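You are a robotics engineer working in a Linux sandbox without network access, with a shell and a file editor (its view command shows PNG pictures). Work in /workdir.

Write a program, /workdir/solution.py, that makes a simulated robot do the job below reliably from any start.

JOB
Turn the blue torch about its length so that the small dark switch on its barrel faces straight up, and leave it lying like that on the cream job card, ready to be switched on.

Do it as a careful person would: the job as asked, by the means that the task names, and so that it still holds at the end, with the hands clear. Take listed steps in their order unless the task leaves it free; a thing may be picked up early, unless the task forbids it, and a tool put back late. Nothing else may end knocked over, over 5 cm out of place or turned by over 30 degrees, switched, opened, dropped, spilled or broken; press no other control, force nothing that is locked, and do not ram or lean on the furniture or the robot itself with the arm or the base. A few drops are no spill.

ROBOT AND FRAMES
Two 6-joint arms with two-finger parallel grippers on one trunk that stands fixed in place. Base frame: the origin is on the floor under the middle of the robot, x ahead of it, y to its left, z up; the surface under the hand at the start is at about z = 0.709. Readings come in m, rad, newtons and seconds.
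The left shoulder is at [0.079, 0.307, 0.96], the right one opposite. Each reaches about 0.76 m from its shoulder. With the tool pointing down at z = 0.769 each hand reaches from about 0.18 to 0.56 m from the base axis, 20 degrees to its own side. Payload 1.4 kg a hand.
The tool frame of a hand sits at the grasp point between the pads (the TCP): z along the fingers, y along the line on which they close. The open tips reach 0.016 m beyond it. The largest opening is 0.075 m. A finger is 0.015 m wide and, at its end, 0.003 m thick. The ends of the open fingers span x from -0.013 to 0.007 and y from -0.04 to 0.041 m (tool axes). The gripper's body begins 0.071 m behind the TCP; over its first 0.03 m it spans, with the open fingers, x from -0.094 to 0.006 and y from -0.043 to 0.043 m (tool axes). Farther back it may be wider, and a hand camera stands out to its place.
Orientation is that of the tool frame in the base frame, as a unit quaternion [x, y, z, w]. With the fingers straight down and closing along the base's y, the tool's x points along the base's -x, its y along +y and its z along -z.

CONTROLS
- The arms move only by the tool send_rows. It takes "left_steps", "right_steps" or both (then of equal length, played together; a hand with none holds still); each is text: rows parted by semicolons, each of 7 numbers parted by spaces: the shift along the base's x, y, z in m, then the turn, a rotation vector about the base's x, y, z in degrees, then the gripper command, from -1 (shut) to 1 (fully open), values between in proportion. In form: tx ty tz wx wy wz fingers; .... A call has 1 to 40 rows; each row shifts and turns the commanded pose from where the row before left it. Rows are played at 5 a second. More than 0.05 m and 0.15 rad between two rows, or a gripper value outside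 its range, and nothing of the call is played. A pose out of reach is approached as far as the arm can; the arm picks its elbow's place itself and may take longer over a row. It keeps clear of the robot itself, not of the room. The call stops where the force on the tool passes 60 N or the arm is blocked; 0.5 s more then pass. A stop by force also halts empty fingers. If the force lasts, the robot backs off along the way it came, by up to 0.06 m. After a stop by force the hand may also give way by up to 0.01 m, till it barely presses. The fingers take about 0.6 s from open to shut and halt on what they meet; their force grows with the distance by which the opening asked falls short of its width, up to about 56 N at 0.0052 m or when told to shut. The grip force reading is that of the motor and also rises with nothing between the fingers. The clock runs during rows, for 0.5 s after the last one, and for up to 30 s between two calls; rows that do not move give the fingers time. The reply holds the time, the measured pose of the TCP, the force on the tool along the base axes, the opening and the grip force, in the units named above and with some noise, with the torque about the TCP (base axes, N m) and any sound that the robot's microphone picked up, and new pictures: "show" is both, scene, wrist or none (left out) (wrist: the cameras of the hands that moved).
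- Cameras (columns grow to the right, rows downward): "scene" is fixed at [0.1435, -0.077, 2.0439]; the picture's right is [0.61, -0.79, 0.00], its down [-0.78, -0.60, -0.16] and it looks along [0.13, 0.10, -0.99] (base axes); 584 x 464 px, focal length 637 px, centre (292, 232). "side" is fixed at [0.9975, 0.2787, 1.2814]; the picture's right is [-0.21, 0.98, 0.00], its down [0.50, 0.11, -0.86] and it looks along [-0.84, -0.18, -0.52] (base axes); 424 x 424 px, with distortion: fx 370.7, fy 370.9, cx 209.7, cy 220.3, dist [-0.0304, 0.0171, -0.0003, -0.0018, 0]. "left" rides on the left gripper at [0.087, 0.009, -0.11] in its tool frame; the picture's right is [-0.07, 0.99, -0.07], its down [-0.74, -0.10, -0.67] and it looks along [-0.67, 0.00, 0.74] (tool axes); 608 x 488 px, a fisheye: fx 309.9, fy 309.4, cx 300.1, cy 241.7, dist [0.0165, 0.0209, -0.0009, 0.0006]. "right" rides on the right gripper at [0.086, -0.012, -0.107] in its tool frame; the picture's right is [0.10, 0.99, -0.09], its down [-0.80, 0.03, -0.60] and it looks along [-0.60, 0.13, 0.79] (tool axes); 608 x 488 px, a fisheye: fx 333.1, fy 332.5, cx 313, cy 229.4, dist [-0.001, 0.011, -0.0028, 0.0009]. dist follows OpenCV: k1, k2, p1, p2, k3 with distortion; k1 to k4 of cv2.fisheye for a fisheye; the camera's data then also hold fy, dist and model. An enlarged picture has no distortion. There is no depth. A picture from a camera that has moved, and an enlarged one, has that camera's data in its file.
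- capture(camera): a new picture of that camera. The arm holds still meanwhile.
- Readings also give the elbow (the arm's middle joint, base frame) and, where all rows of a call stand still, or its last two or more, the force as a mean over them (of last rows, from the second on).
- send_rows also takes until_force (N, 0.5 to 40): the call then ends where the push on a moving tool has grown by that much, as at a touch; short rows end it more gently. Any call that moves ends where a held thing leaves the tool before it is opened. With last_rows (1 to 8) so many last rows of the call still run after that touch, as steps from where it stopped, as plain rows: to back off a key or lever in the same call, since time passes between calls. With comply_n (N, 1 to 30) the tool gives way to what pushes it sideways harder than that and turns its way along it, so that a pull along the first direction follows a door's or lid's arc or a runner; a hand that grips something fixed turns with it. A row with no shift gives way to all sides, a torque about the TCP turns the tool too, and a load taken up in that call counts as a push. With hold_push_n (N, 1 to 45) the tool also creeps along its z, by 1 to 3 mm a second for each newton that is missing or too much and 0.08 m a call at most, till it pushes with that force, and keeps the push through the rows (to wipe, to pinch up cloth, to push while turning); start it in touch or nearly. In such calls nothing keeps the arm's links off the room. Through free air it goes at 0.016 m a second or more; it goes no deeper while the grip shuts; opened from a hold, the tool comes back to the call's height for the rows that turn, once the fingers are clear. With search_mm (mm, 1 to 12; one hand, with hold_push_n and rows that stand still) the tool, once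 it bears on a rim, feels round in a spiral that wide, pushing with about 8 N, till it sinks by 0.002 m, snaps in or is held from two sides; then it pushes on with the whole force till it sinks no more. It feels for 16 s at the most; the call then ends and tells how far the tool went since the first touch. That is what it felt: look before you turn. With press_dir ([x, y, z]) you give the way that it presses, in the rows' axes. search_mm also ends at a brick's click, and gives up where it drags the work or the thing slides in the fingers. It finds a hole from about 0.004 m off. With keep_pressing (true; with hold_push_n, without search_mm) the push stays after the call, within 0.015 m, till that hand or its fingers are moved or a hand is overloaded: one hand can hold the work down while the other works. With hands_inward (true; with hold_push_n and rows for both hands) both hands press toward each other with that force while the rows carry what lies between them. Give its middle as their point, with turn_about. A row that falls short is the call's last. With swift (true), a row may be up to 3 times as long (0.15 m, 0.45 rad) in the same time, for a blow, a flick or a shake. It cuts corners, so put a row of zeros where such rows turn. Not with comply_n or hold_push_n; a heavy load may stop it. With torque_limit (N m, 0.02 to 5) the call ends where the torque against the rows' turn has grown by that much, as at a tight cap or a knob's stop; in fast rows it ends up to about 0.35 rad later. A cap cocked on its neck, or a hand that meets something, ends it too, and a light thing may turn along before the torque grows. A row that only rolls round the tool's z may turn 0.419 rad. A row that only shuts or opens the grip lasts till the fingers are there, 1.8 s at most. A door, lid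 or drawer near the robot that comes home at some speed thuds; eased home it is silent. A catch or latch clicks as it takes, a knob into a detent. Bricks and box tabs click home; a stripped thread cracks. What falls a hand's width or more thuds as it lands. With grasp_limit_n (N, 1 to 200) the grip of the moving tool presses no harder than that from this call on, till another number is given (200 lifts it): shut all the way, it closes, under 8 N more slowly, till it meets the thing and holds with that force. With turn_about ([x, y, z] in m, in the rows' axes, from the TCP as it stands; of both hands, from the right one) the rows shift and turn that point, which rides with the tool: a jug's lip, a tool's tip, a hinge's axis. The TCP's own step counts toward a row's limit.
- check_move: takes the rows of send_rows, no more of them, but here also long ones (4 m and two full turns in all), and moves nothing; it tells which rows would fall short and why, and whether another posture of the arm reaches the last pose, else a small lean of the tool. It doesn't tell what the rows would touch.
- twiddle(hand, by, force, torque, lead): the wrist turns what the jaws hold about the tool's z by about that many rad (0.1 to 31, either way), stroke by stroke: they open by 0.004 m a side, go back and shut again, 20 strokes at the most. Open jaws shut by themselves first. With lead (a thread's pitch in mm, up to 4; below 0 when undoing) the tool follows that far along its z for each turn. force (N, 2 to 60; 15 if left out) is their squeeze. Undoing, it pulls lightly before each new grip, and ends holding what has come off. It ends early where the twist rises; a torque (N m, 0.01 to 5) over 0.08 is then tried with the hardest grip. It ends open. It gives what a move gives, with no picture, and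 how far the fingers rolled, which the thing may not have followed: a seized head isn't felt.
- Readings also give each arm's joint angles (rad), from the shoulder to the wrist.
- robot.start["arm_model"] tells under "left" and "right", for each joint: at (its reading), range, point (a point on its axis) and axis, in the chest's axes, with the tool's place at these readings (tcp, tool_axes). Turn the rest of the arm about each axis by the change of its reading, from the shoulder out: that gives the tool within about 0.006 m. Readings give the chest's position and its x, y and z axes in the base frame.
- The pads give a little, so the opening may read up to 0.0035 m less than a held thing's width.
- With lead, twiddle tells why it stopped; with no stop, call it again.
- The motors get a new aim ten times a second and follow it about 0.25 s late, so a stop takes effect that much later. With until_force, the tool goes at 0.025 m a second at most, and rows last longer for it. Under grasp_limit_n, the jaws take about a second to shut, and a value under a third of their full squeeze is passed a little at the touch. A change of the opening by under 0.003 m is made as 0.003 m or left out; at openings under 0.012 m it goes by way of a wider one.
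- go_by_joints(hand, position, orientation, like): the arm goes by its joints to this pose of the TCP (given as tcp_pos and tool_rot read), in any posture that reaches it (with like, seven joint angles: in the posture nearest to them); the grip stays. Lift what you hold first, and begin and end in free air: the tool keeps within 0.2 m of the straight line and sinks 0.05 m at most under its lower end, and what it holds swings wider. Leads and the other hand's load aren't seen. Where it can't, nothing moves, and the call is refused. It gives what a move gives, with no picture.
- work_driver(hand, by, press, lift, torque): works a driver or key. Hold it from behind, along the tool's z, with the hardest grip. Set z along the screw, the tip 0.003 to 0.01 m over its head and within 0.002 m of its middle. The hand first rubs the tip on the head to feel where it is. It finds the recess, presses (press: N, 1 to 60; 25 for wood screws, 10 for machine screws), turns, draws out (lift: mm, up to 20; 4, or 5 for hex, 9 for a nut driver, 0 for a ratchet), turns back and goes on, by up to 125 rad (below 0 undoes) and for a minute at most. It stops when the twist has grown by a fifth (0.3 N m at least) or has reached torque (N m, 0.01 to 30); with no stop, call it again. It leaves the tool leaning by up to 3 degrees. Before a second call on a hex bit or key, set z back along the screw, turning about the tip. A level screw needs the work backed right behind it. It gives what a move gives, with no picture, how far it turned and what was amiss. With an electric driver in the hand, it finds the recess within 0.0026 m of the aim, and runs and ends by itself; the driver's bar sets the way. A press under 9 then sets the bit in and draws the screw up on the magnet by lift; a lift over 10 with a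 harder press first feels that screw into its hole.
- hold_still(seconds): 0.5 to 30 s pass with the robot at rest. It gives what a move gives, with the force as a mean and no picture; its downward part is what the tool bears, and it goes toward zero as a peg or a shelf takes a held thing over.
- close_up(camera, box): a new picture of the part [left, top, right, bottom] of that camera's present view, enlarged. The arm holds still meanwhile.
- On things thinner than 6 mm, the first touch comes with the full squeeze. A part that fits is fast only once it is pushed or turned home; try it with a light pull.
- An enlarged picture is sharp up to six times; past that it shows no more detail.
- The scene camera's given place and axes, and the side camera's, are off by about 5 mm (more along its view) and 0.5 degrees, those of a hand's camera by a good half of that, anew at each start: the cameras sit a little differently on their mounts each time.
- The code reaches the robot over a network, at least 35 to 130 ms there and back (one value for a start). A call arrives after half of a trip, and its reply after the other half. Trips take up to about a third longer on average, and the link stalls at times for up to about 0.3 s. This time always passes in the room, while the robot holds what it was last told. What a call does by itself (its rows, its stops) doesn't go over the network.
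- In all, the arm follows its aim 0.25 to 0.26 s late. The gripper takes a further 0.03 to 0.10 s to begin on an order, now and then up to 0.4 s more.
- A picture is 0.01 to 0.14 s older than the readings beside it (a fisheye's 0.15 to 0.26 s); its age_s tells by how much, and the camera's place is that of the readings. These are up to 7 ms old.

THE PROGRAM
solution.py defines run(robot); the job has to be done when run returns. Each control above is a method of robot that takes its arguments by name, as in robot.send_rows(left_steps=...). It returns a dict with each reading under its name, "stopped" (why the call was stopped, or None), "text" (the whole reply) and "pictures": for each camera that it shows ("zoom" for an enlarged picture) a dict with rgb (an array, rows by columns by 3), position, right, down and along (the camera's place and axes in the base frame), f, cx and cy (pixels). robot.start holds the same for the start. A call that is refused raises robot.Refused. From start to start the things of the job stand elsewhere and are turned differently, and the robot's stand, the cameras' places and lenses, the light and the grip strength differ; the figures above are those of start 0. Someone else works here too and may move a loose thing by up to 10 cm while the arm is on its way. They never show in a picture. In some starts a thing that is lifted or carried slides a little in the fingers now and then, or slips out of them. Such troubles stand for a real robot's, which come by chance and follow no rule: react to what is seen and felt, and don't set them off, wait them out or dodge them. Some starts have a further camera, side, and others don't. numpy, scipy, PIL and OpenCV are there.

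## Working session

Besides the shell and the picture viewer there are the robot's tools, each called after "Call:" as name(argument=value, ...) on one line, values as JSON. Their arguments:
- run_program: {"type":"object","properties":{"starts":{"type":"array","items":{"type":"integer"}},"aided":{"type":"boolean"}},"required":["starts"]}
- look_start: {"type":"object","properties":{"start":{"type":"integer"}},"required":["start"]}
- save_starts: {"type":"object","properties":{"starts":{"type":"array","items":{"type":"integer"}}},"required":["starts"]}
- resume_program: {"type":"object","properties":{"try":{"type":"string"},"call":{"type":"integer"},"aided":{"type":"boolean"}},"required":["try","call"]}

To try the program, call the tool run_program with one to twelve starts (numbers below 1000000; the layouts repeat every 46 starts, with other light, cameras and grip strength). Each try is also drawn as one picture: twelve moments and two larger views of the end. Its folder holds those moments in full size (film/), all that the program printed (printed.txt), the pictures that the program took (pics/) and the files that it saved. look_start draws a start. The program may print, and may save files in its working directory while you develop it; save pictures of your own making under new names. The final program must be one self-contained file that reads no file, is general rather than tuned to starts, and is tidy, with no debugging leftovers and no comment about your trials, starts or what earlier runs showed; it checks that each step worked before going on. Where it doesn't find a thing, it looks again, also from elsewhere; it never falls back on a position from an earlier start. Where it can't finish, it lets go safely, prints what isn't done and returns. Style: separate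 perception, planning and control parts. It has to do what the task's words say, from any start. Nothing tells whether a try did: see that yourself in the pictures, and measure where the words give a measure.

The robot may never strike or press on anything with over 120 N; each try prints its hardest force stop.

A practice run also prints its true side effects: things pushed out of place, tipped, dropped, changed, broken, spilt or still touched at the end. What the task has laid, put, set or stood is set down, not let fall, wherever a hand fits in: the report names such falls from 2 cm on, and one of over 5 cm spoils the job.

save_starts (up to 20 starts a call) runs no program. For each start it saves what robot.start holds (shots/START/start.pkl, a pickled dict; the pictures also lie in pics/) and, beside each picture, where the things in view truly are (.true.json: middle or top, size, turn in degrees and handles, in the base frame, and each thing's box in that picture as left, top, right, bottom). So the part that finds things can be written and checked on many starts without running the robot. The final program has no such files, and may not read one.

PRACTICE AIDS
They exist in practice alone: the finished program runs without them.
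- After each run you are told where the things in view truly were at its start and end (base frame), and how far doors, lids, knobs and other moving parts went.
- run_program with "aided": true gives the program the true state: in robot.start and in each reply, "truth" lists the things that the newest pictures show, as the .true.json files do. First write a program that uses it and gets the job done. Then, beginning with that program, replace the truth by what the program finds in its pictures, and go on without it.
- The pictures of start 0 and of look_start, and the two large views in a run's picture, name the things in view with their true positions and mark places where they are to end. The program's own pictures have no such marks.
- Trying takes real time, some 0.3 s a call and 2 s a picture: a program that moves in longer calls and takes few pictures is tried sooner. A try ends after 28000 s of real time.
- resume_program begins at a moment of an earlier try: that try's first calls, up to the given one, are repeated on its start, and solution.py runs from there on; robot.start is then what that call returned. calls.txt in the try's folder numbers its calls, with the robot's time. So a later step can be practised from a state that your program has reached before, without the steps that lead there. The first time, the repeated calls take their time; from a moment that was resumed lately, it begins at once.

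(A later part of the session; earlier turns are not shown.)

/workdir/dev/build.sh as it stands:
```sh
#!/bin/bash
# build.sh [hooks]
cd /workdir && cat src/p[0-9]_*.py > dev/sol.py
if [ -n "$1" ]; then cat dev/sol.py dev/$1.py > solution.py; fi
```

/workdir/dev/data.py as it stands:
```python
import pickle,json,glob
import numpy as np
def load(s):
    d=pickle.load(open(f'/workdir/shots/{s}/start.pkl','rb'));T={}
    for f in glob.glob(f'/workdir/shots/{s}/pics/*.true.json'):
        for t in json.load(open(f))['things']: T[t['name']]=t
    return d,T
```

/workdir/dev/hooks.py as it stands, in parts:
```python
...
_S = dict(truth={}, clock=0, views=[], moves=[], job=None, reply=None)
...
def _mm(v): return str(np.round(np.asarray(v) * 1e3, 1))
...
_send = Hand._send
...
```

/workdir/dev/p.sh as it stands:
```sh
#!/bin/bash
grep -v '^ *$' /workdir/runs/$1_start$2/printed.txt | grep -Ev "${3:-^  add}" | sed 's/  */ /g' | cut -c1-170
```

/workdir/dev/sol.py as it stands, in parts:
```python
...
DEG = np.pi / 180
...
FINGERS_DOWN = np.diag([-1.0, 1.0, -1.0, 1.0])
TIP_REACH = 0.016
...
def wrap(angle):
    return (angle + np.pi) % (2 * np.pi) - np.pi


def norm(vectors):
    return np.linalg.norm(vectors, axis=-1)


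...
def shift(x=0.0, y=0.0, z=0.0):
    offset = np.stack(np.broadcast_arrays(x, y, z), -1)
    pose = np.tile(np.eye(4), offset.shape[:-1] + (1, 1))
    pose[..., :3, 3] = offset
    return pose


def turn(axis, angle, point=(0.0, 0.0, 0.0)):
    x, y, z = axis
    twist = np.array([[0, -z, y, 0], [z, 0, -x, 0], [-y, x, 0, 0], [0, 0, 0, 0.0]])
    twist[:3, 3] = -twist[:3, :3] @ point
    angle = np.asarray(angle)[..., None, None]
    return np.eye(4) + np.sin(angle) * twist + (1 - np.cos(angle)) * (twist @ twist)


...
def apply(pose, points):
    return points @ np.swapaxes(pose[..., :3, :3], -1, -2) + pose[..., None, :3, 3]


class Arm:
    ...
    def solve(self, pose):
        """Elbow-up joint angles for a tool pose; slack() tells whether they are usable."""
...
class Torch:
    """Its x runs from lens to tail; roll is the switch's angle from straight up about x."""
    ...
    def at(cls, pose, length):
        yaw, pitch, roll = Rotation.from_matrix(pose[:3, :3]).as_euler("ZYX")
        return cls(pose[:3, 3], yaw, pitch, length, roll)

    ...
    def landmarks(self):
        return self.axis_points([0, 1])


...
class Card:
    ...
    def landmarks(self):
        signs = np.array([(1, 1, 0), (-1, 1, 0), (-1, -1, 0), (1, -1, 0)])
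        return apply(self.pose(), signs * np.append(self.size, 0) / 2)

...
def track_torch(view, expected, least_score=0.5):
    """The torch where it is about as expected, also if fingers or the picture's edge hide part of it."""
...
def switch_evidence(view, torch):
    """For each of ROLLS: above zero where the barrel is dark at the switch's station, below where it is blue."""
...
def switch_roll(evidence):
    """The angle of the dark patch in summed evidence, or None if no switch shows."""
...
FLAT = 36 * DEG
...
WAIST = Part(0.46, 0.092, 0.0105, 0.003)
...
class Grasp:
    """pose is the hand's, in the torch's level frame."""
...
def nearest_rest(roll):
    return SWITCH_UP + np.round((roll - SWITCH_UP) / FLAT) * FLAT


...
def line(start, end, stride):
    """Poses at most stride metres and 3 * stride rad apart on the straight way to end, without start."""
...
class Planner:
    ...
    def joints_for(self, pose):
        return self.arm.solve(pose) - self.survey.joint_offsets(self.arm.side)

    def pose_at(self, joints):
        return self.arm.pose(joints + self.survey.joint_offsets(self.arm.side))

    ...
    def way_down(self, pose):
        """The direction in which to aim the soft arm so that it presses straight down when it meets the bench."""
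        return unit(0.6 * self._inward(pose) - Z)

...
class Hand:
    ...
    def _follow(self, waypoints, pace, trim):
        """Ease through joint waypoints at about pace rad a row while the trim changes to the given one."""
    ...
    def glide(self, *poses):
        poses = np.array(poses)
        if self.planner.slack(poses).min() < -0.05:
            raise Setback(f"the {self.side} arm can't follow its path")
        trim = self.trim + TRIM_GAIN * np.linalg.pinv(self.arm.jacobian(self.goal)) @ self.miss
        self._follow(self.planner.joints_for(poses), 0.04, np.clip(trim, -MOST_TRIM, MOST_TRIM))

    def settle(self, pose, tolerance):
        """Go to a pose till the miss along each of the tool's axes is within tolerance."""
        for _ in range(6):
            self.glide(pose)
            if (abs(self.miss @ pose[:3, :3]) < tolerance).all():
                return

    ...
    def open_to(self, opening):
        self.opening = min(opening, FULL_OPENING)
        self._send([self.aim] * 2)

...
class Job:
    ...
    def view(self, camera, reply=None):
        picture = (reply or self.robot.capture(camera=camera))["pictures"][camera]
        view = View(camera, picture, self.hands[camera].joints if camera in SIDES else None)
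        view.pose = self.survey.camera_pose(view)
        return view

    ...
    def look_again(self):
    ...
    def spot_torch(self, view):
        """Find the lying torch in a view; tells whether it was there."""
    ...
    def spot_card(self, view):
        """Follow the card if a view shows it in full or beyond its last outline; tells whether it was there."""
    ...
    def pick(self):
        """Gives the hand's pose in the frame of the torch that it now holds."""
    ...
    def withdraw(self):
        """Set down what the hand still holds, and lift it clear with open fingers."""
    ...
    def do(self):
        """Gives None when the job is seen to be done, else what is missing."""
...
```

View /workdir/dev/c.png

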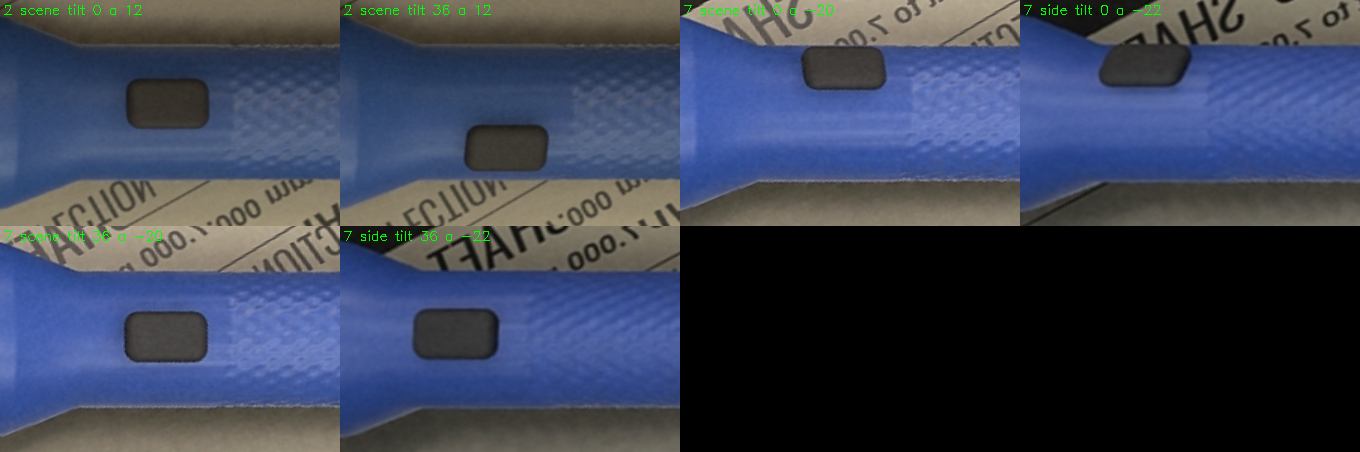

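```bash
cd /workdir/dev; python - <<'E'
from data import load
r=sorted((load(s)[1]['job card']['size'][0],load(s)[1]['job card']['size'][2]) for s in range(36) if 'job card' in load(s)[1]);print(r[::3])
import numpy as np
print(np.mean([np.diff(load(s)[1]['job card']['foot_top_z']) for s in range(36) if 'job card' in load(s)[1]]))
E
cat hooks.py > x_chock.py; cat >> x_chock.py <<'E'

def _tilt(): return _S['truth']['torch']['tilt']
def _cardt(): T = _S['truth']['job card']; return np.array([*T['centre'][:2], T['yaw'] / 1e3])
def _run(robot):
    job = Job(robot); print(job.do()); hand = job.hand
    def grasp_at(lean):
        pose = shift((WAIST.station - .5) * job.torch.length) @ turn(X, lean) @ turn(Y, -6 * DEG) @ FINGERS_DOWN @ shift(z=.0085 - TIP_REACH)
        return Grasp(WAIST, lean, .0085, pose, 0)
    for n in range(24):
        phi = (15, 25, 35, 50)[n % 4] * DEG; th = (2, 3.5, 1)[n // 4 % 3] * DEG
        r = job.torch.roll
        job.choose_grasp = lambda: grasp_at(nearest_rest(r) if abs(r) > 9 * DEG else 0)
        hold = job.pick(); L = job.torch.length
        lean = nearest_rest(r) if abs(r) > 9 * DEG else 0
        hold = np.linalg.solve(replace(job.torch, roll=lean).pose(), hand.pose); z0 = job.torch.centre[2]; p0 = job.torch.pitch
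        hand.settle(shift(z=.01) @ hand.pose, .002)
        card = job.card; cy = wrap(2 * card.yaw) / 2
        nrm = turn(Z, cy)[:3, 1]; e = turn(Z, cy)[:3, 0]; ax = turn(Z, cy + phi)[:3, 0]
        V = card.centre - nrm * (card.size[1] / 2 + .006) - e * .045
        place = Torch(np.append((V + ax * .26 * L)[:2], z0), cy + phi, p0, L, -th).pose()
        hand.glide(*line(hand.pose, shift(z=.01) @ place @ hold, .02)); hand.settle(shift(z=.004) @ place @ hold, .001)
        def roll(): return Torch.at(hand.pose @ np.linalg.inv(hold), L).roll / DEG
        def dist(): return (apply(hand.pose @ np.linalg.inv(hold), np.array([[-.26 * L, 0, -.132 * L]]))[0] - V) @ nrm * 1e3 - 6
        c0 = _cardt(); log = []
        down = hand.planner.way_down(hand.pose)
        for k in range(3): hand._follow(hand.planner.joints_for((shift(*(.004 * Z + down * .0025 * (k + 1))) @ place @ hold)[None]), .04, hand.trim)
        g = hand.planner.pose_at(hand.goal); log.append((round(dist(), 1), _S['reply']['right_ft_force'][2]))
        for k in range(12):
            hand._follow(hand.planner.joints_for((shift(*(nrm * .0015 * (k + 1))) @ g)[None]), .04, hand.trim)
            if dist() > 1.5: break
        log.append((round(dist(), 1), _S['reply']['right_ft_force'][2]))
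        dz = (hand.pose - place @ hold)[2, 3] * 1e3
        t0, r0, dc = _tilt(), roll(), _cardt() - c0
        hand.open_to(hand.width + .003); ts = [_tilt()]
        hand.open_to(hand.width + .012); ts.append(_tilt())
        if abs(ts[-1] - 18) < 12: robot.hold_still(seconds=20); ts.append(_tilt())
        job.withdraw(); v = job.view(hand.side); job.torch = Torch.at(place, L); job.spot_torch(v); job.spot_card(v); ts.append(_tilt())
        print(f'TT {n} phi {phi / DEG:.0f} roll {r0:.1f} d,F {log} dz {dz:.1f} card {_mm(dc)} tilt {t0} ->', ts)
    job.withdraw()
E
./build.sh x_chock
```

```text
[(0.136, 0.0), (0.139, 0.0), (0.139, 0.0), (0.141, 0.0), (0.142, 0.0), (0.143, 0.0), (0.144, 0.0), (0.153, 0.001), (0.155, 0.001), (0.157, 0.001), (0.158, 0.001), (0.159, 0.001)]
0.00044444444444444485
```

Call:
run_program(starts=[4], aided=true)

```text
start 4: the program ran to its end; ended at 1330 s after 1013 calls; force stops 0; side effects: none; picture: runs/018_start4/film.png
truly, at the start (base frame, m): torch middle [0.34, 0.093, 0.735], turned -171.0 degrees; job card middle [0.342, -0.19, 0.709], turned 171.0 degrees; shaft blank middle [0.544, -0.201, 0.874], turned -175.0 degrees; shaft blank middle [0.555, -0.186, 0.881], turned -177.0 degrees; shaft blank middle [0.325, 0.12, 0.716], turned -81.0 degrees; shaft blank middle [0.563, -0.219, 0.874], turned -4.0 degrees; shaft blank middle [0.581, -0.212, 0.885], turned 5.0 degrees; dark green tray middle [0.336, 0.174, 0.722], turned -171.0 degrees; shaft blank middle [0.596, -0.179, 0.887], turned -172.0 degrees; shaft blank middle [0.609, -0.135, 0.874], turned 92.0 degrees; driving dog middle [0.454, -0.327, 0.714], turned -171.0 degrees; dog thumb screw middle [0.49, -0.322, 0.714], turned to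 0.0 degrees (shut 0.0, open 810.0); shaft blank middle [0.643, -0.149, 0.88], turned 93.0 degrees; shaft blank middle [0.645, -0.142, 0.874], turned 94.0 degrees; shaft blank middle [0.647, -0.245, 0.874], turned -8.0 degrees; shaft blank middle [0.657, -0.238, 0.881], turned -10.0 degrees
truly, at the end (base frame, m): torch middle [0.328, -0.159, 0.732], turned -152.0 degrees; job card middle [0.352, -0.157, 0.709], turned 159.0 degrees; shaft blank middle [0.544, -0.201, 0.874], turned -175.0 degrees; driving dog middle [0.454, -0.327, 0.714], turned -171.0 degrees; shaft blank middle [0.555, -0.186, 0.881], turned -177.0 degrees; dog thumb screw middle [0.49, -0.322, 0.714], turned to 0.0 degrees (shut 0.0, open 810.0); shaft blank middle [0.563, -0.219, 0.874], turned -4.0 degrees; shaft blank middle [0.581, -0.212, 0.885], turned 5.0 degrees; shaft blank middle [0.596, -0.179, 0.887], turned -172.0 degrees; shaft blank middle [0.609, -0.135, 0.874], turned 92.0 degrees; shaft blank middle [0.325, 0.12, 0.717], turned -81.0 degrees; shaft blank middle [0.643, -0.149, 0.88], turned 93.0 degrees; shaft blank middle [0.645, -0.142, 0.874], turned 94.0 degrees; shaft blank middle [0.647, -0.245, 0.874], turned -8.0 degrees; shaft blank middle [0.462, -0.466, 0.713], turned -170.0 degrees; red parts bin middle [0.455, 0.415, 0.734], turned -166.0 degrees
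truly, parts that move: dog thumb screw turns from 0 (shut) to 810 (open) degrees: 0 at the start, 0 to 0 on the way, 0 at the end; feed handwheel turns from -720 (shut) to 720 (open) degrees: 0 at the start, 0 to 0 on the way, 0 at the end; infeed lever turns from 0 (shut) to 50 (open) degrees: 0 at the start, 0 to 0 on the way, 0 at the end; dog screw stem slides from 0 (shut) to 3 (open) mm: 0 at the start, 0 to 0 on the way, 0 at the end; yellow gauge case lid turns from 0 (shut) to 110 (open) degrees: -0 at the start, -0 to -0 on the way, -0 at the end
```

```bash
cd /workdir/runs/018_start4; grep -E '^TT|Trace|Error|Trying' printed.txt | sed 's/np.float64//g; s/[()]//g; s/  */ /g; s/^TT //' | cut -c1-130
```

```text
0 phi 15 roll -5.2 d,F [-6.6, 19.5, -4.7, 19.1] dz 7.5 card [0. 0. 0.] tilt 32 -> [33, 33, 36]
1 phi 25 roll -2.2 d,F [-7.8, -1.7, 2.8, -1.2] dz 1.3 card [0. 0. 0.] tilt 20 -> [34, 36, 36]
2 phi 35 roll -2.5 d,F [-7.6, 0.7, 1.8, 1.1] dz 0.7 card [ 1. 3. -2.] tilt 21 -> [34, 36, 36]
3 phi 50 roll -2.4 d,F [-7.5, 2.6, 2.4, 1.0] dz 0.9 card [ 0. 1. -1.] tilt 21 -> [35, 36, 36]
4 phi 15 roll -6.3 d,F [-6.2, 13.8, -3.6, 12.4] dz 4.7 card [0. 0. 0.] tilt 25 -> [36, 36, 36]
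5 phi 25 roll -4.2 d,F [-7.0, 1.7, 2.3, 0.9] dz 0.9 card [ 2. 3. -1.] tilt 22 -> [27, 36, 36]
6 phi 35 roll -3.7 d,F [-7.4, 1.2, 4.2, 1.1] dz 1.2 card [0. 3. 0.] tilt 22 -> [30, 36, 36]
7 phi 50 roll -3.6 d,F [-8.0, 1.0, 2.7, -0.4] dz 0.8 card [ 1. 1. -1.] tilt 22 -> [33, 36, 36]
8 phi 15 roll -2.9 d,F [-8.3, 3.0, 2.0, 2.2] dz 0.4 card [ 0. 3. -1.] tilt 21 -> [28, 36, 36]
9 phi 25 roll -1.2 d,F [-7.4, 0.3, 2.0, 0.1] dz 0.8 card [0. 1. 0.] tilt 19 -> [26, 36, 36]
10 phi 35 roll -1.1 d,F [-6.2, 0.0, 2.0, -1.6] dz 1.9 card [1. 1. 0.] tilt 19 -> [32, 36, 36]
11 phi 50 roll -1.5 d,F [-6.9, -0.2, 2.7, -0.6] dz 1.8 card [ 2. 2. -2.] tilt 19 -> [28, 36, 36]
12 phi 15 roll -3.4 d,F [-7.2, 1.9, 3.4, 1.8] dz 0.2 card [ 1. 3. -2.] tilt 21 -> [27, 36, 36]
13 phi 25 roll -1.7 d,F [-8.6, 0.2, 2.5, -1.4] dz 1.3 card [0. 0. 0.] tilt 20 -> [24, 36, 36]
14 phi 35 roll -2.3 d,F [-6.1, -0.4, 2.3, 0.3] dz 0.8 card [ 0. 2. -1.] tilt 20 -> [28, 36, 36]
15 phi 50 roll -2.2 d,F [-8.5, 2.4, 2.1, 0.0] dz 1.1 card [1. 1. 0.] tilt 21 -> [26, 36, 36]
16 phi 15 roll -6.1 d,F [-6.8, 18.4, -3.7, 17.3] dz 7.1 card [0. 0. 0.] tilt 3 -> [3, 3, 0]
17 phi 25 roll -4.0 d,F [-10.3, 1.8, 1.7, -0.4] dz 1.3 card [0. 0. 0.] tilt 22 -> [36, 36, 36]
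18 phi 35 roll -4.1 d,F [-7.2, 1.1, 1.5, 0.1] dz 0.6 card [0. 1. 0.] tilt 22 -> [36, 36, 36]
19 phi 50 roll -4.0 d,F [-6.8, 1.3, 2.5, 1.4] dz 1.4 card [ 1. 2. -1.] tilt 22 -> [36, 36, 36]
20 phi 15 roll -1.8 d,F [-5.9, 0.6, 3.5, 0.5] dz 0.7 card [1. 4. 0.] tilt 20 -> [35, 35, 35]
21 phi 25 roll -1.4 d,F [-6.5, 1.1, 1.6, 0.3] dz 0.7 card [0. 0. 0.] tilt 18 -> [18, 18, 18, 18]
22 phi 35 roll -1.8 d,F [-7.6, 0.6, 2.4, 1.0] dz 0.5 card [0. 2. 0.] tilt 20 -> [36, 36, 36]
23 phi 50 roll -1.5 d,F [-8.1, 1.8, 2.0, 2.1] dz 0.9 card [0. 1. 0.] tilt 20 -> [23, 36, 36]
```

```bash
cd /workdir/dev; cat hooks.py > x_chock.py; cat >> x_chock.py <<'E'

def _tilt(): return _S['truth']['torch']['tilt']
def _cardt(): T = _S['truth']['job card']; return np.array([*T['centre'][:2], T['yaw'] / 1e3])
def _run(robot):
    job = Job(robot); print(job.do()); hand = job.hand; rng = np.random.default_rng(int(job.survey.bench * 1e5))
    def grasp_at(lean):
        pose = shift((WAIST.station - .5) * job.torch.length) @ turn(X, lean) @ turn(Y, -6 * DEG) @ FINGERS_DOWN @ shift(z=.0085 - TIP_REACH)
        return Grasp(WAIST, lean, .0085, pose, 0)
    def go(pose): hand._follow(hand.planner.joints_for(pose[None]), .04, hand.trim)
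    def F(): return np.array(_S['reply'][hand.side + '_ft_force'])
    for n in range(36):
        sg = (1, -1)[n // 3 % 2]; phi = rng.choice([18, 25, 33]) * DEG; th = rng.uniform(0, 1.8); mode = n % 3; up = rng.choice([.3, 1.]); extra = rng.choice([0, 2])
        lean = np.copysign(FLAT / 2, job.torch.roll) if abs(_tilt() - 18) > 9 else 0
        job.choose_grasp = lambda: grasp_at(lean)
        try: hold = job.pick()
        except Setback as e: print('TT', e); job.withdraw(); job.look_again(); continue
        L = job.torch.length
        hold = np.linalg.solve(replace(job.torch, roll=lean).pose(), hand.pose); z0 = job.torch.centre[2]; p0 = job.torch.pitch
        hand.settle(shift(z=.01) @ hand.pose, .002)
        card = job.card; cy = wrap(2 * card.yaw) / 2
        nrm = sg * turn(Z, cy)[:3, 1]; e = turn(Z, cy)[:3, 0]; ax = turn(Z, cy + sg * phi)[:3, 0]
        V = card.centre - nrm * (card.size[1] / 2 + .005) - e * .035
        place = Torch(np.append((V + ax * .26 * L)[:2], z0), cy + sg * phi, p0 - up * DEG, L, -sg * th * DEG).pose()
        def now(): return Torch.at(hand.pose @ np.linalg.inv(hold), L)
        def dist(): return (apply(hand.pose @ np.linalg.inv(hold), np.array([[-.26 * L, 0, -.132 * L]]))[0] - V) @ nrm * 1e3 - 5
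        hand.glide(*line(hand.pose, shift(z=.01) @ place @ hold, .02))
        want = shift(z=.006) @ place @ hold; g = want.copy()
        for _ in range(3):
            hand.glide(g); g[:3, :3] = Rotation.from_rotvec(.7 * Rotation.from_matrix(want[:3, :3] @ hand.pose[:3, :3].T).as_rotvec()).as_matrix() @ g[:3, :3]
        hand.glide(g)
        job.torch = now(); v = job.view(hand.side); t = track_torch(v, job.torch); cam = t and switch_roll(switch_evidence(v, t)); cam = (cam - job.torch.roll) / DEG if cam else np.nan
        down = hand.planner.way_down(hand.pose); zs = [hand.pose[2, 3]]; F0 = F()
        for k in range(16):
            g = shift(*(down * .0015)) @ g; go(g); zs.append(hand.pose[2, 3])
            if k >= 2 and zs[-3] - zs[-1] < .0009 and zs[-1] < want[2, 3] - .003: break
        for k in range(extra): g = shift(*(down * .001)) @ g; go(g)
        F1 = F() - F0; r1 = -sg * now().roll / DEG; z1 = hand.pose[2, 3]
        for k in range(20):
            g = shift(*(nrm * .0015)) @ g; go(g)
            if dist() > 3: break
        F2 = F() - F0; r2 = -sg * now().roll / DEG; d2 = dist(); z2 = hand.pose[2, 3]
        if mode:
            hand.heading *= 0; hand.goal = hand.joints; hand._send([hand.arm.pose(hand.joints + hand.trim)] * 3)
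        if mode == 2:
            for f in (8, 2): hand._send([hand.aim] * 3, grasp_limit_n=f)
        t0, r3, dc, d3, z3, F3, pit = _tilt(), -sg * now().roll / DEG, _cardt() - _S['c0'] if 'c0' in _S else np.zeros(3), dist(), hand.pose[2, 3], F() - F0, (p0 - now().pitch) / DEG
        before = hand.pose; hand.open_to(hand.width + .012); ts = [_tilt()]; jump = (hand.pose - before)[:3, 3]
        if abs(ts[-1] - 18) < 12: robot.hold_still(seconds=30); ts.append(_tilt())
        job.withdraw(); v = job.view(hand.side); job.torch = Torch.at(place, L); job.spot_torch(v); job.spot_card(v); ts.append(_tilt()); _S['c0'] = _cardt()
        print(f'TT {n} s{sg:+d} m{mode} phi {phi / DEG:.0f} th {r1:.1f} {r2:.1f} {r3:.1f} cam {r3 - sg * cam:.1f} up {pit:.1f} Fz {F1[2]:.0f} {F2[2]:.0f} {F3[2]:.0f} z {(z2 - z1) * 1e3:.1f} {(z3 - z1) * 1e3:.1f} d {d2:.1f} {d3:.1f} card {dc[:2] @ nrm[:2] * 1e3:.0f} jump {jump @ nrm * 1e3:.1f} true {sg * (t0 - 18)} ->', [sg * (t - 18) for t in ts])
    job.withdraw()
E
./build.sh x_chock
```

```text
(no output)
```

Call:
run_program(starts=[4,0], aided=true)

```text
start 4: the program ran to its end; ended at 170 s after 122 calls; force stops 1, the hardest at 77 N; side effects: the hand isn't clear of torch; picture: runs/019_start4/film.png
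truly, at the start (base frame, m): torch middle [0.34, 0.093, 0.735], turned -171.0 degrees; job card middle [0.342, -0.19, 0.709], turned 171.0 degrees; shaft blank middle [0.544, -0.201, 0.874], turned -175.0 degrees; shaft blank middle [0.555, -0.186, 0.881], turned -177.0 degrees; shaft blank middle [0.325, 0.12, 0.716], turned -81.0 degrees; shaft blank middle [0.563, -0.219, 0.874], turned -4.0 degrees; shaft blank middle [0.581, -0.212, 0.885], turned 5.0 degrees; dark green tray middle [0.336, 0.174, 0.722], turned -171.0 degrees; shaft blank middle [0.596, -0.179, 0.887], turned -172.0 degrees; shaft blank middle [0.609, -0.135, 0.874], turned 92.0 degrees; driving dog middle [0.454, -0.327, 0.714], turned -171.0 degrees; dog thumb screw middle [0.49, -0.322, 0.714], turned to 0.0 degrees (shut 0.0, open 810.0); shaft blank middle [0.643, -0.149, 0.88], turned 93.0 degrees; shaft blank middle [0.645, -0.142, 0.874], turned 94.0 degrees; shaft blank middle [0.647, -0.245, 0.874], turned -8.0 degrees; shaft blank middle [0.657, -0.238, 0.881], turned -10.0 degrees
truly, at the end (base frame, m): torch middle [0.344, -0.223, 0.731], turned 179.0 degrees; job card middle [0.342, -0.19, 0.709], turned 171.0 degrees; driving dog middle [0.454, -0.327, 0.714], turned -171.0 degrees; dog thumb screw middle [0.49, -0.322, 0.714], turned to 0.0 degrees (shut 0.0, open 810.0); shaft blank middle [0.544, -0.201, 0.874], turned -175.0 degrees; shaft blank middle [0.462, -0.466, 0.713], turned -170.0 degrees; shaft blank middle [0.555, -0.186, 0.881], turned -177.0 degrees; shaft blank middle [0.563, -0.219, 0.874], turned -4.0 degrees; shaft blank middle [0.581, -0.212, 0.885], turned 5.0 degrees; shaft blank middle [0.596, -0.179, 0.887], turned -172.0 degrees; shaft blank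 middle [0.609, -0.135, 0.874], turned 92.0 degrees; shaft blank middle [0.325, 0.12, 0.717], turned -81.0 degrees; red parts bin middle [0.455, 0.415, 0.734], turned -166.0 degrees; shaft blank middle [0.647, -0.245, 0.874], turned -8.0 degrees; steel shaft stand middle [0.424, 0.515, 0.728], turned 170.0 degrees; shaft blank middle [0.654, -0.262, 0.874], turned -6.0 degrees
truly, parts that move: dog thumb screw turns from 0 (shut) to 810 (open) degrees: 0 at the start, 0 to 0 on the way, 0 at the end; feed handwheel turns from -720 (shut) to 720 (open) degrees: 0 at the start, 0 to 0 on the way, 0 at the end; infeed lever turns from 0 (shut) to 50 (open) degrees: 0 at the start, 0 to 0 on the way, 0 at the end; dog screw stem slides from 0 (shut) to 3 (open) mm: 0 at the start, 0 to 0 on the way, 0 at the end; yellow gauge case lid turns from 0 (shut) to 110 (open) degrees: -0 at the start, -0 to -0 on the way, -0 at the end

start 0: the program ran to its end; ended at 1722 s after 1056 calls; force stops 0; side effects: none; picture: runs/019_start0/film.png
truly, at the start (base frame, m): torch middle [0.427, -0.002, 0.733], turned 173.0 degrees; job card middle [0.282, -0.188, 0.709], turned -5.0 degrees; steel shaft stand middle [0.513, 0.395, 0.728], turned 152.0 degrees; shaft blank middle [0.59, -0.33, 0.881], turned 171.0 degrees; felt wiping pad middle [0.543, 0.643, 0.72]; shaft blank middle [0.591, -0.364, 0.875], turned -16.0 degrees; shaft blank middle [0.598, -0.373, 0.881], turned -13.0 degrees; shaft blank middle [0.602, -0.371, 0.889], turned -8.0 degrees; shaft blank middle [0.591, -0.395, 0.875], turned -16.0 degrees; shaft blank middle [0.61, -0.361, 0.885], turned -6.0 degrees; red parts bin middle [0.6, 0.267, 0.735], turned 164.0 degrees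; comparator plunger middle [0.694, 0.469, 0.781], slid to -0.0 (shut 0.0, open 0.012); shaft blank middle [0.632, -0.331, 0.887], turned 177.0 degrees; shaft blank middle [0.605, -0.4, 0.882], turned -14.0 degrees; shaft blank middle [0.621, -0.373, 0.881], turned -10.0 degrees; driving dog middle [0.388, -0.472, 0.715], turned -170.0 degrees
truly, at the end (base frame, m): torch middle [0.27, -0.185, 0.73], turned 142.0 degrees; job card middle [0.278, -0.186, 0.709], turned -6.0 degrees; driving dog middle [0.388, -0.472, 0.715], turned -170.0 degrees; shaft blank middle [0.591, -0.364, 0.875], turned -16.0 degrees; shaft blank middle [0.59, -0.33, 0.881], turned 171.0 degrees; shaft blank middle [0.591, -0.395, 0.875], turned -16.0 degrees; shaft blank middle [0.598, -0.373, 0.881], turned -13.0 degrees; shaft blank middle [0.602, -0.371, 0.889], turned -8.0 degrees; shaft blank middle [0.605, -0.4, 0.882], turned -14.0 degrees; shaft blank middle [0.61, -0.361, 0.885], turned -6.0 degrees; steel shaft stand middle [0.513, 0.395, 0.728], turned 152.0 degrees; shaft blank middle [0.621, -0.373, 0.881], turned -10.0 degrees; shaft blank middle [0.419, -0.6, 0.713], turned -180.0 degrees; shaft blank middle [0.632, -0.331, 0.887], turned 177.0 degrees; shaft blank middle [0.635, -0.365, 0.878], turned -16.0 degrees; shaft blank middle [0.637, -0.386, 0.881], turned -11.0 degrees
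truly, parts that move: comparator plunger slides from 0 (shut) to 12 (open) mm: -0 at the start, -0 to -0 on the way, -0 at the end; dog thumb screw turns from 0 (shut) to 810 (open) degrees: 0 at the start, 0 to 0 on the way, 0 at the end; yellow gauge case lid turns from 0 (shut) to 110 (open) degrees: -0 at the start, -0 to -0 on the way, -0 at the end; dog screw stem slides from 0 (shut) to 3 (open) mm: 0 at the start, 0 to 0 on the way, 0 at the end
```

```bash
cd /workdir/runs; for r in 019_start4 019_start0; do echo $r; grep -E '^TT|Trace|Error|Trying' $r/printed.txt | sed 's/np.float64//g; s/[()]//g; s/  */ /g; s/^TT //' | cut -c1-150; done
```

```text
019_start4
Traceback most recent call last:
019_start0
Trying again: the right arm stopped: stopped in row 3 right hand: the held thing left the tool; the commanded pose is now the measured one.
the fingers did not get down round the torch
the fingers did not get down round the torch
the fingers did not get down round the torch
the fingers did not get down round the torch
the fingers did not get down round the torch
the fingers did not get down round the torch
the fingers did not get down round the torch
the fingers did not get down round the torch
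the fingers did not get down round the torch
the fingers did not get down round the torch
the fingers did not get down round the torch
the fingers did not get down round the torch
the fingers did not get down round the torch
the fingers did not get down round the torch
the fingers did not get down round the torch
the fingers did not get down round the torch
the fingers did not get down round the torch
the fingers did not get down round the torch
the fingers did not get down round the torch
the fingers did not get down round the torch
the fingers did not get down round the torch
the fingers did not get down round the torch
the fingers did not get down round the torch
the fingers did not get down round the torch
the fingers did not get down round the torch
the fingers did not get down round the torch
the fingers did not get down round the torch
the fingers did not get down round the torch
the fingers did not get down round the torch
the fingers did not get down round the torch
the fingers did not get down round the torch
the fingers did not get down round the torch
the fingers did not get down round the torch
the fingers did not get down round the torch
the fingers did not get down round the torch
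the fingers did not get down round the torch
```

```bash
cd /workdir/dev; ./p.sh 019 4 | tail -22 | cut -c1-200; echo; ./p.sh 019 0 '^  add| card (True|False)' | sed -n '3,42p'; python - <<'E'
import pickle,numpy as np
np.set_printoptions(precision=4,suppress=True,linewidth=200)
L=pickle.load(open('/workdir/runs/019_start4/log.pkl','rb'))
for m in L['moves'][-8:]: print(m['by'][1:],m['pose'][:3,3],m['F'],np.round(np.degrees(m['aims'][-1]-m['q1']),1),np.round(m['q1'],2),len(m['aims']))
print(L['start']['arm_model']['right']['range'])
E
```

```text
 settle [-1.3 -1. 0.1] F [0.6, -0.2, 1.0] w 0.0430
 creep [ 0.1 0.4 -0.1] F [-0.4, -0.1, 2.0] w 0.0430 [0.709, 0.755]
 shut 0.172 L F [1.0, 0.1, 2.7] w 0.0292
 settle [-0.3 -0.5 -1.4] F [0.4, -0.6, -5.5] w 0.0292
 ! send_rows stopped in row 1 (right hand): the force on the tool passed its limit at 77 N (the readings are from after the stop); the commanded pose is now the measured 
Traceback (most recent call last):
 File "solution.py", line 1417, in run
 try: _run(_Robot(robot))
 ~~~~^^^^^^^^^^^^^^^
 File "solution.py", line 1471, in _run
 before = hand.pose; hand.open_to(hand.width + .012); ts = [_tilt()]; jump = (hand.pose - before)[:3, 3]
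 ~~~~~~~~~~~~^^^^^^^^^^^^^^^^^^^
 File "solution.py", line 1041, in open_to
 self._send([self.aim] * 2)
 ~~~~~~~~~~^^^^^^^^^^^^^^^^
 File "solution.py", line 1412, in _logsend
 try: _send(s, aims, **k)
 ~~~~~^^^^^^^^^^^^^^
 File "solution.py", line 979, in _send
 raise Setback(f"the {self.side} arm stopped: {reply['stopped']}")
<run_path>.Setback: the right arm stopped: stopped in row 1 (right hand): the force on the tool passed its limit at 77 N (the readings are from after the stop); the comma
clock 170.3 cpu 9 views 23 moves 99

[47] v8 right torch [ 0.416 -0.003 0.729] yaw -7.1 pitch 3.1 roll 20.9 | err [-11.4 -0.6 -4.1] -0.1 tilt 0 
survey bench 0.7071 L 0.1541 [0.1429 0.1016] | err card [-10.5 -0.3 -1.9] size [-0.1 0.6] L 0.988
 right [ 0.9 -0.2 0.4 2. 2.4 -1.1] [ 1.7 -1.5 -0.1] [-0.1 -0. -0.1]
grasp right pitch -2 lean 0 flip False at 0.46 cost 0.7 open False
[56] v10 right torch [0.415 0.001 0.731] yaw -6.9 pitch 4.5 roll 20.0 | err [-12.2 3.4 -2.3] 0.1 tilt 0 sc 0.97
 settle [ 0.4 -0.1 -1. ] F [-7.2, -5.9, 2.1] w 0.0317
[59] v11 right torch [0.414 0.002 0.73 ] yaw -6.8 pitch 4.3 roll 20.0 | err [-13. 4.4 -2.7] 0.2 tilt 0 sc 0.95
 settle [ 0.1 -0.1 0.6] F [-5.0, -4.4, 1.1] w 0.0317
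 creep [ 0.2 -0.1 -0. ] F [1.1, 0.3, 1.2] w 0.0317 [0.713, 0.754]
 shut 0.178 L F [-1.2, -0.5, 1.7] w 0.0275
 ! send_rows stopped in row 3 (right hand): the held thing left the tool; the commanded pose is now the measured one ['stopped in row 3 (right hand): the held thing left 
Trying again: the right arm stopped: stopped in row 3 (right hand): the held thing left the tool; the commanded pose is now the measured one.
[86] v12 scene torch [ 0.423 -0. 0.72 ] yaw -8.2 pitch 2.7 roll 21.0 | err [ -8.8 0.5 -13.8] 0.8 tilt 0 sc 0.95
grasp right pitch -2 lean 0 flip False at 0.46 cost 0.7 open False
[93] v13 right torch [0.42 0.004 0.731] yaw -8.0 pitch 4.4 roll 19.9 | err [-12. 4.7 -3.5] 1.0 tilt 0 sc 0.98
 settle [-0.7 0.3 -0.7] F [-6.6, -5.4, 0.3] w 0.0304
[97] v14 right torch [0.42 0.004 0.731] yaw -7.9 pitch 4.3 roll 20.0 | err [-12.2 4.8 -3.1] 1.1 tilt 0 sc 0.99
 settle [-1.6 0. -0.3] F [0.6, 0.1, 1.1] w 0.0304
 creep [-2.5 -1.5 1. ] F [4.3, 2.3, -0.5] w 0.0304 [0.713, 0.754]
 shut 0.178 L F [-6.9, -4.6, -0.1] w 0.0275
 settle [ 1.1 0.2 -0.5] F [4.4, 3.0, -3.0] w 0.0275
[109] v15 right torch [0.421 0.003 0.773] yaw -7.9 pitch 4.0 roll 21.1 | err [-12.3 3.7 -2.2] 1.1 tilt 0 sc 0.90
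 hold [-0.1 1.8 0.7] aside 0.9 turn [-1.1 0.1 -0. ]
[128] v18 right torch [ 0.267 -0.184 0.773] yaw -37.7 pitch 1.7 roll 20.0 | err [-10.8 -0.7 -7.5] 0.3 tilt 3 sc 0.85
 hold [0. 1.1 2.6] aside 1.3 turn [-2.1 0.7 -0.1]
 settle [ 1.3 0.5 -0.6] F [-2.8, -0.8, -0.3] w 0.0274
 creep [ 9.3 8.9 23.1] F [0.7, 0.9, 8.9] w 0.0274 [0.709, 0.751]
[142] v21 right torch [ 0.257 -0.186 0.722] yaw -37.7 pitch 1.5 roll 20.6 | err [-13. -0.7 -8. ] 0.3 tilt 0 sc 0.99
[146] v22 scene torch [ 0.262 -0.188 0.698] yaw -37.8 pitch 2.2 roll 22.1 | err [ -7.7 -2.9 -31.9] 0.2 tilt 0 sc 0.99
None
[153] v23 right torch [ 0.265 -0.184 0.718] yaw -39.4 pitch 0.6 roll 20.6 | err [ -4.9 0.7 -11.9] -1.4 tilt 0 sc 0.82
 ! send_rows None ["right hand out of reach, approached as far as the arm can: row 2 (row 2: the arm would meet the robot's body; short by 0.003 m and 0.017 rad)"]
 settle [ 2. -0.1 7.7] F [-0.9, -1.2, 1.2] w 0.0400
[164] v24 right torch [ 0.262 -0.184 0.722] yaw -38.7 pitch 1.8 roll 19.7 | err [-7.7 1.2 -7.9] -0.7 tilt 0 sc 0.73
 ! send_rows None ["right hand out of reach, approached as far as the arm can: row 1 (row 1: the arm would meet the robot's body; short by 0.003 m and 0.0 rad)"]
 ! send_rows None ["right hand out of reach, approached as far as the arm can: row 2 (row 2: the arm would meet the robot's body; short by 0.003 m and 0.017 rad)"]
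 settle [ 4.7 0.2 18.8] F [-1.1, -2.1, -0.6] w 0.0400
 creep [ 4. -4.8 43.3] F [-0.6, -0.9, 1.7] w 0.0400 [0.709, 0.751]
TT the fingers did not get down round the torch
[189] v25 scene torch [ 0.262 -0.188 0.701] yaw -37.8 pitch 2.3 roll 22.7 | err [ -7.9 -2.6 -29.4] 0.2 tilt 0 sc 0.73
['go', '_run'] [ 0.3408 -0.2242  0.7428] [-0.9, -3.3, 29.6] [ 1.1  6.4  2.6 -5.9 -3.1  2.5] [0.29 0.58 2.1  0.43 1.65 0.11] 3
['go', '_run'] [ 0.3407 -0.2238  0.7428] [-0.6, -2.8, 29.5] [ 1.1  6.4  2.6 -6.  -3.6  2.4] [0.29 0.58 2.1  0.43 1.66 0.11] 3
['go', '_run'] [ 0.3405 -0.2234  0.7421] [-0.9, -3.5, 30.6] [ 1.1  6.3  2.5 -5.8 -3.9  2.5] [0.3  0.59 2.1  0.43 1.67 0.11] 3
['go', '_run'] [ 0.3408 -0.223   0.7426] [-0.9, -4.2, 29.5] [ 1.1  6.4  2.5 -6.  -4.1  2.5] [0.3  0.59 2.09 0.43 1.67 0.12] 3
['go', '_run'] [ 0.3409 -0.2224  0.7431] [-0.3, -4.5, 30.3] [ 1.1  6.5  2.4 -6.  -4.6  2.4] [0.31 0.59 2.09 0.44 1.68 0.12] 3
['go', '_run'] [ 0.3409 -0.222   0.7431] [-0.1, -4.7, 28.5] [ 1.1  6.4  2.5 -6.3 -4.8  2.5] [0.31 0.59 2.09 0.44 1.68 0.13] 3
['go', '_run'] [ 0.3409 -0.222   0.7431] [0.1, -3.7, 29.1] [ 1.4  6.5  2.3 -6.2 -4.8  2.7] [0.31 0.59 2.09 0.44 1.68 0.13] 3
['_run', 'run'] [ 0.3327 -0.2198  0.7243] [0.9, 0.0, -0.1] [ 0.9  2.9  2.1 -4.1 -4.3  1.9] [0.32 0.65 2.09 0.41 1.67 0.14] 2
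[[-2.58309, 3.01942], [-1.53589, 2.05949], [0.0, 0.0], [0.03491, 3.05433], [-1.53589, 1.53589], [0.03491, 3.10669], [-2.05949, 2.05949]]
```

```bash
cd /workdir/dev; cat > t_slide.py <<'E'
import pickle,sys,numpy as np
np.set_printoptions(precision=1,suppress=True,linewidth=200)
for run in sys.argv[1:]:
    L=pickle.load(open(f'/workdir/runs/{run}/log.pkl','rb'));last=None;n=0
    for i,m in enumerate(L['moves']):
        if m['opening']>0: last=None;continue
        r=np.linalg.solve(m['pose'],[*m['torch']['centre'],1])[:3]*1e3
        n+=last is None
        if last is not None and np.linalg.norm(r-last)>2.5: print(run,i,m['by'][2],'dz',round((m['pose'][2,3]-L['moves'][i-1]['pose'][2,3])*1e3,1),'slide',r-last,m['torch']['tilt'],m['F'],m['width'])
        last=r
    print(run,n,'grasps')
E
python t_slide.py 019_start4 018_start4 016_start4 017_start2 017_start5 017_start7 019_start0 015_start26| cut -c1-140 | head -40
```

```text
019_start4 57 _run dz 6.2 slide [ 5.  -0.2 12.6] 8 [-1.7, -0.5, -2.5] 0.0288
019_start4 2 grasps
018_start4 57 settle dz 9.6 slide [0.9 1.1 9.4] 9 [-0.7, -0.4, -3.6] 0.0296
018_start4 201 _run dz 4.1 slide [-1.1  1.2  3.7] 22 [0.0, -0.1, -2.5] 0.0292
018_start4 639 settle dz 2.5 slide [-1.7 -2.6  8.8] 8 [3.3, 1.3, -0.2] 0.0296
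018_start4 25 grasps
016_start4 57 settle dz 0.3 slide [ 1.3 -0.2  2.8] 19 [3.1, 1.0, -4.2] 0.0292
016_start4 71 <module> dz -3.9 slide [ 0.5 -0.8 -3.9] 18 [-0.2, 0.5, 13.1] 0.0292
016_start4 383 settle dz 0.3 slide [-1.   0.2  3.9] 19 [1.7, 1.1, -4.3] 0.0292
016_start4 1111 settle dz 2.4 slide [ 2.8 -0.6  8.2] 27 [0.4, 1.8, -1.3] 0.0292
016_start4 71 grasps
017_start2 2 grasps
017_start5 2 grasps
017_start7 34 settle dz -42.4 slide [-0.5 -3.1  0.3] 8 [-0.7, -0.8, 0.2] 0.028
017_start7 2 grasps
019_start0 23 settle dz 9.9 slide [-9.  -1.3 46.2] 0 [-1.8, -0.8, 0.2] 0.0
019_start0 24 withdraw dz 81.4 slide [ 1.5 -7.4 82.4] 0 [-2.8, -1.6, -1.7] 0.0
019_start0 39 place dz -2.7 slide [ 1.4  3.  -0.6] 1 [1.3, 1.2, -3.9] 0.0275
019_start0 2 grasps
015_start26 23 place dz -1.4 slide [-1.2  2.  -2.1] 108 [2.2, 1.2, -1.9] 0.0281
015_start26 56 place dz -1.0 slide [0.9 2.6 2. ] 71 [3.4, 2.5, -0.2] 0.0273
015_start26 85 place dz -0.2 slide [2.3 2.  0.6] 46 [3.4, 2.8, -1.4] 0.0273
015_start26 110 place dz -2.0 slide [2.3 3.2 2. ] 0 [2.3, 3.2, -2.9] 0.0273
015_start26 4 grasps
```

```bash
cd /workdir/dev; python - <<'E'
s=open('x_chock.py').read()
s=s.replace('''        hand.settle(shift(z=.01) @ hand.pose, .002)
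        card =''','''        hand.settle(shift(z=.02) @ hand.pose, .003)
        job.torch = Torch.at(hand.pose @ np.linalg.inv(hold), L); t = track_torch(job.view(hand.side), job.torch)
        if not t or norm(t.landmarks() - job.torch.landmarks()).max() > .005:
            print('TT slid'); job.withdraw(); job.look_again(); continue
        card =''')
s=s.replace(" and zs[-1] < want[2, 3] - .003: break",": break").replace("if k >= 2 and zs[-3]","if k >= 3 and zs[-3]")
s=s.replace('''        if mode:
''','''        if mode or F2[2] > 10:
''')
open('x_chock.py','w').write(s)
E
./build.sh x_chock
```

```text
(no output)
```

Call:
run_program(starts=[2,7], aided=true)

```text
start 2: the program ran to its end; ended at 2392 s after 1663 calls; force stops 0; side effects: none; picture: runs/020_start2/film.png
truly, at the start (base frame, m): torch middle [0.334, 0.064, 0.797], turned -177.0 degrees; job card middle [0.336, -0.182, 0.769], turned -6.0 degrees; shaft blank middle [0.329, 0.04, 0.777], turned -84.0 degrees; master shaft middle [0.402, 0.099, 0.777], turned 65.0 degrees; dark green tray middle [0.366, 0.146, 0.784], turned -175.0 degrees; shaft blank middle [0.581, -0.238, 0.955], turned -180.0 degrees; shaft blank middle [0.588, -0.275, 0.948], turned -6.0 degrees; shaft blank middle [0.597, -0.283, 0.955], turned -3.0 degrees; shaft blank middle [0.601, -0.28, 0.963], turned 1.0 degrees; shaft blank middle [0.608, -0.268, 0.959], turned 3.0 degrees; shaft blank middle [0.593, -0.308, 0.948], turned -7.0 degrees; shaft blank middle [0.626, -0.232, 0.961], turned -174.0 degrees; driving dog middle [0.445, -0.401, 0.775], turned -154.0 degrees; shaft blank middle [0.621, -0.278, 0.954], turned 0.0 degrees; shaft blank middle [0.609, -0.31, 0.955], turned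 -5.0 degrees; shaft blank middle [0.604, -0.327, 0.948], turned -8.0 degrees
truly, at the end (base frame, m): torch middle [0.343, -0.136, 0.793], turned 148.0 degrees; job card middle [0.338, -0.162, 0.769], turned -8.0 degrees; shaft blank middle [0.328, 0.042, 0.777], turned -83.0 degrees; master shaft middle [0.402, 0.099, 0.777], turned 65.0 degrees; shaft blank middle [0.581, -0.238, 0.955], turned -180.0 degrees; dark green tray middle [0.366, 0.146, 0.784], turned -175.0 degrees; shaft blank middle [0.588, -0.275, 0.948], turned -6.0 degrees; driving dog middle [0.445, -0.401, 0.775], turned -154.0 degrees; dog thumb screw middle [0.48, -0.383, 0.775], turned to 0.0 degrees (shut 0.0, open 810.0); shaft blank middle [0.597, -0.283, 0.955], turned -3.0 degrees; shaft blank middle [0.608, -0.268, 0.959], turned 3.0 degrees; steel shaft stand middle [0.445, 0.524, 0.791], turned -146.0 degrees; shaft blank middle [0.601, -0.28, 0.963], turned 1.0 degrees; shaft blank middle [0.626, -0.232, 0.961], turned -174.0 degrees; shaft blank middle [0.593, -0.308, 0.948], turned -7.0 degrees; shaft blank middle [0.642, -0.185, 0.948], turned 90.0 degrees
truly, parts that move: dog thumb screw turns from 0 (shut) to 810 (open) degrees: 0 at the start, 0 to 0 on the way, 0 at the end; dog screw stem slides from -1 (shut) to 3 (open) mm: -0 at the start, -0 to -0 on the way, -0 at the end; yellow gauge case lid turns from 0 (shut) to 110 (open) degrees: -0 at the start, -0 to -0 on the way, -0 at the end

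start 7: the program ran to its end; ended at 2351 s after 1696 calls; force stops 0; side effects: none; picture: runs/020_start7/film.png
truly, at the start (base frame, m): torch middle [0.375, 0.02, 0.724], turned -171.0 degrees; job card middle [0.342, -0.179, 0.703], turned 174.0 degrees; shaft blank middle [0.583, -0.206, 0.865], turned 172.0 degrees; shaft blank middle [0.597, -0.227, 0.865], turned -17.0 degrees; shaft blank middle [0.596, -0.258, 0.865], turned -18.0 degrees; shaft blank middle [0.597, -0.194, 0.871], turned 169.0 degrees; shaft blank middle [0.603, -0.237, 0.871], turned -14.0 degrees; shaft blank middle [0.607, -0.234, 0.878], turned -10.0 degrees; shaft blank middle [0.602, -0.277, 0.865], turned -19.0 degrees; shaft blank middle [0.609, -0.263, 0.872], turned -16.0 degrees; shaft blank middle [0.615, -0.225, 0.875], turned -8.0 degrees; shaft blank middle [0.625, -0.236, 0.871], turned -11.0 degrees; shaft blank middle [0.617, -0.294, 0.865], turned -24.0 degrees; shaft blank middle [0.624, -0.252, 0.865], turned -21.0 degrees; shaft blank middle [0.639, -0.229, 0.868], turned -17.0 degrees; shaft blank middle [0.638, -0.196, 0.877], turned 175.0 degrees
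truly, at the end (base frame, m): torch middle [0.349, -0.146, 0.725], turned 137.0 degrees; job card middle [0.349, -0.174, 0.703], turned 171.0 degrees; shaft blank middle [0.583, -0.206, 0.865], turned 172.0 degrees; shaft blank middle [0.385, 0.095, 0.711], turned -86.0 degrees; shaft blank middle [0.597, -0.194, 0.871], turned 169.0 degrees; dog thumb screw middle [0.467, -0.347, 0.709], turned to 0.0 degrees (shut 0.0, open 810.0); shaft blank middle [0.597, -0.227, 0.865], turned -17.0 degrees; driving dog middle [0.45, -0.379, 0.709], turned -118.0 degrees; shaft blank middle [0.596, -0.258, 0.865], turned -18.0 degrees; shaft blank middle [0.603, -0.237, 0.871], turned -14.0 degrees; shaft blank middle [0.607, -0.234, 0.878], turned -10.0 degrees; shaft blank middle [0.615, -0.225, 0.875], turned -8.0 degrees; shaft blank middle [0.602, -0.277, 0.865], turned -19.0 degrees; shaft blank middle [0.609, -0.263, 0.872], turned -16.0 degrees; shaft blank middle [0.625, -0.236, 0.871], turned -11.0 degrees; shaft blank middle [0.624, -0.252, 0.865], turned -21.0 degrees
truly, parts that move: dog thumb screw turns from 0 (shut) to 810 (open) degrees: 0 at the start, 0 to 0 on the way, 0 at the end; dog screw stem slides from 0 (shut) to 3 (open) mm: -0 at the start, -0 to -0 on the way, -0 at the end; yellow gauge case lid turns from 0 (shut) to 110 (open) degrees: -0 at the start, -0 to -0 on the way, -0 at the end
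```

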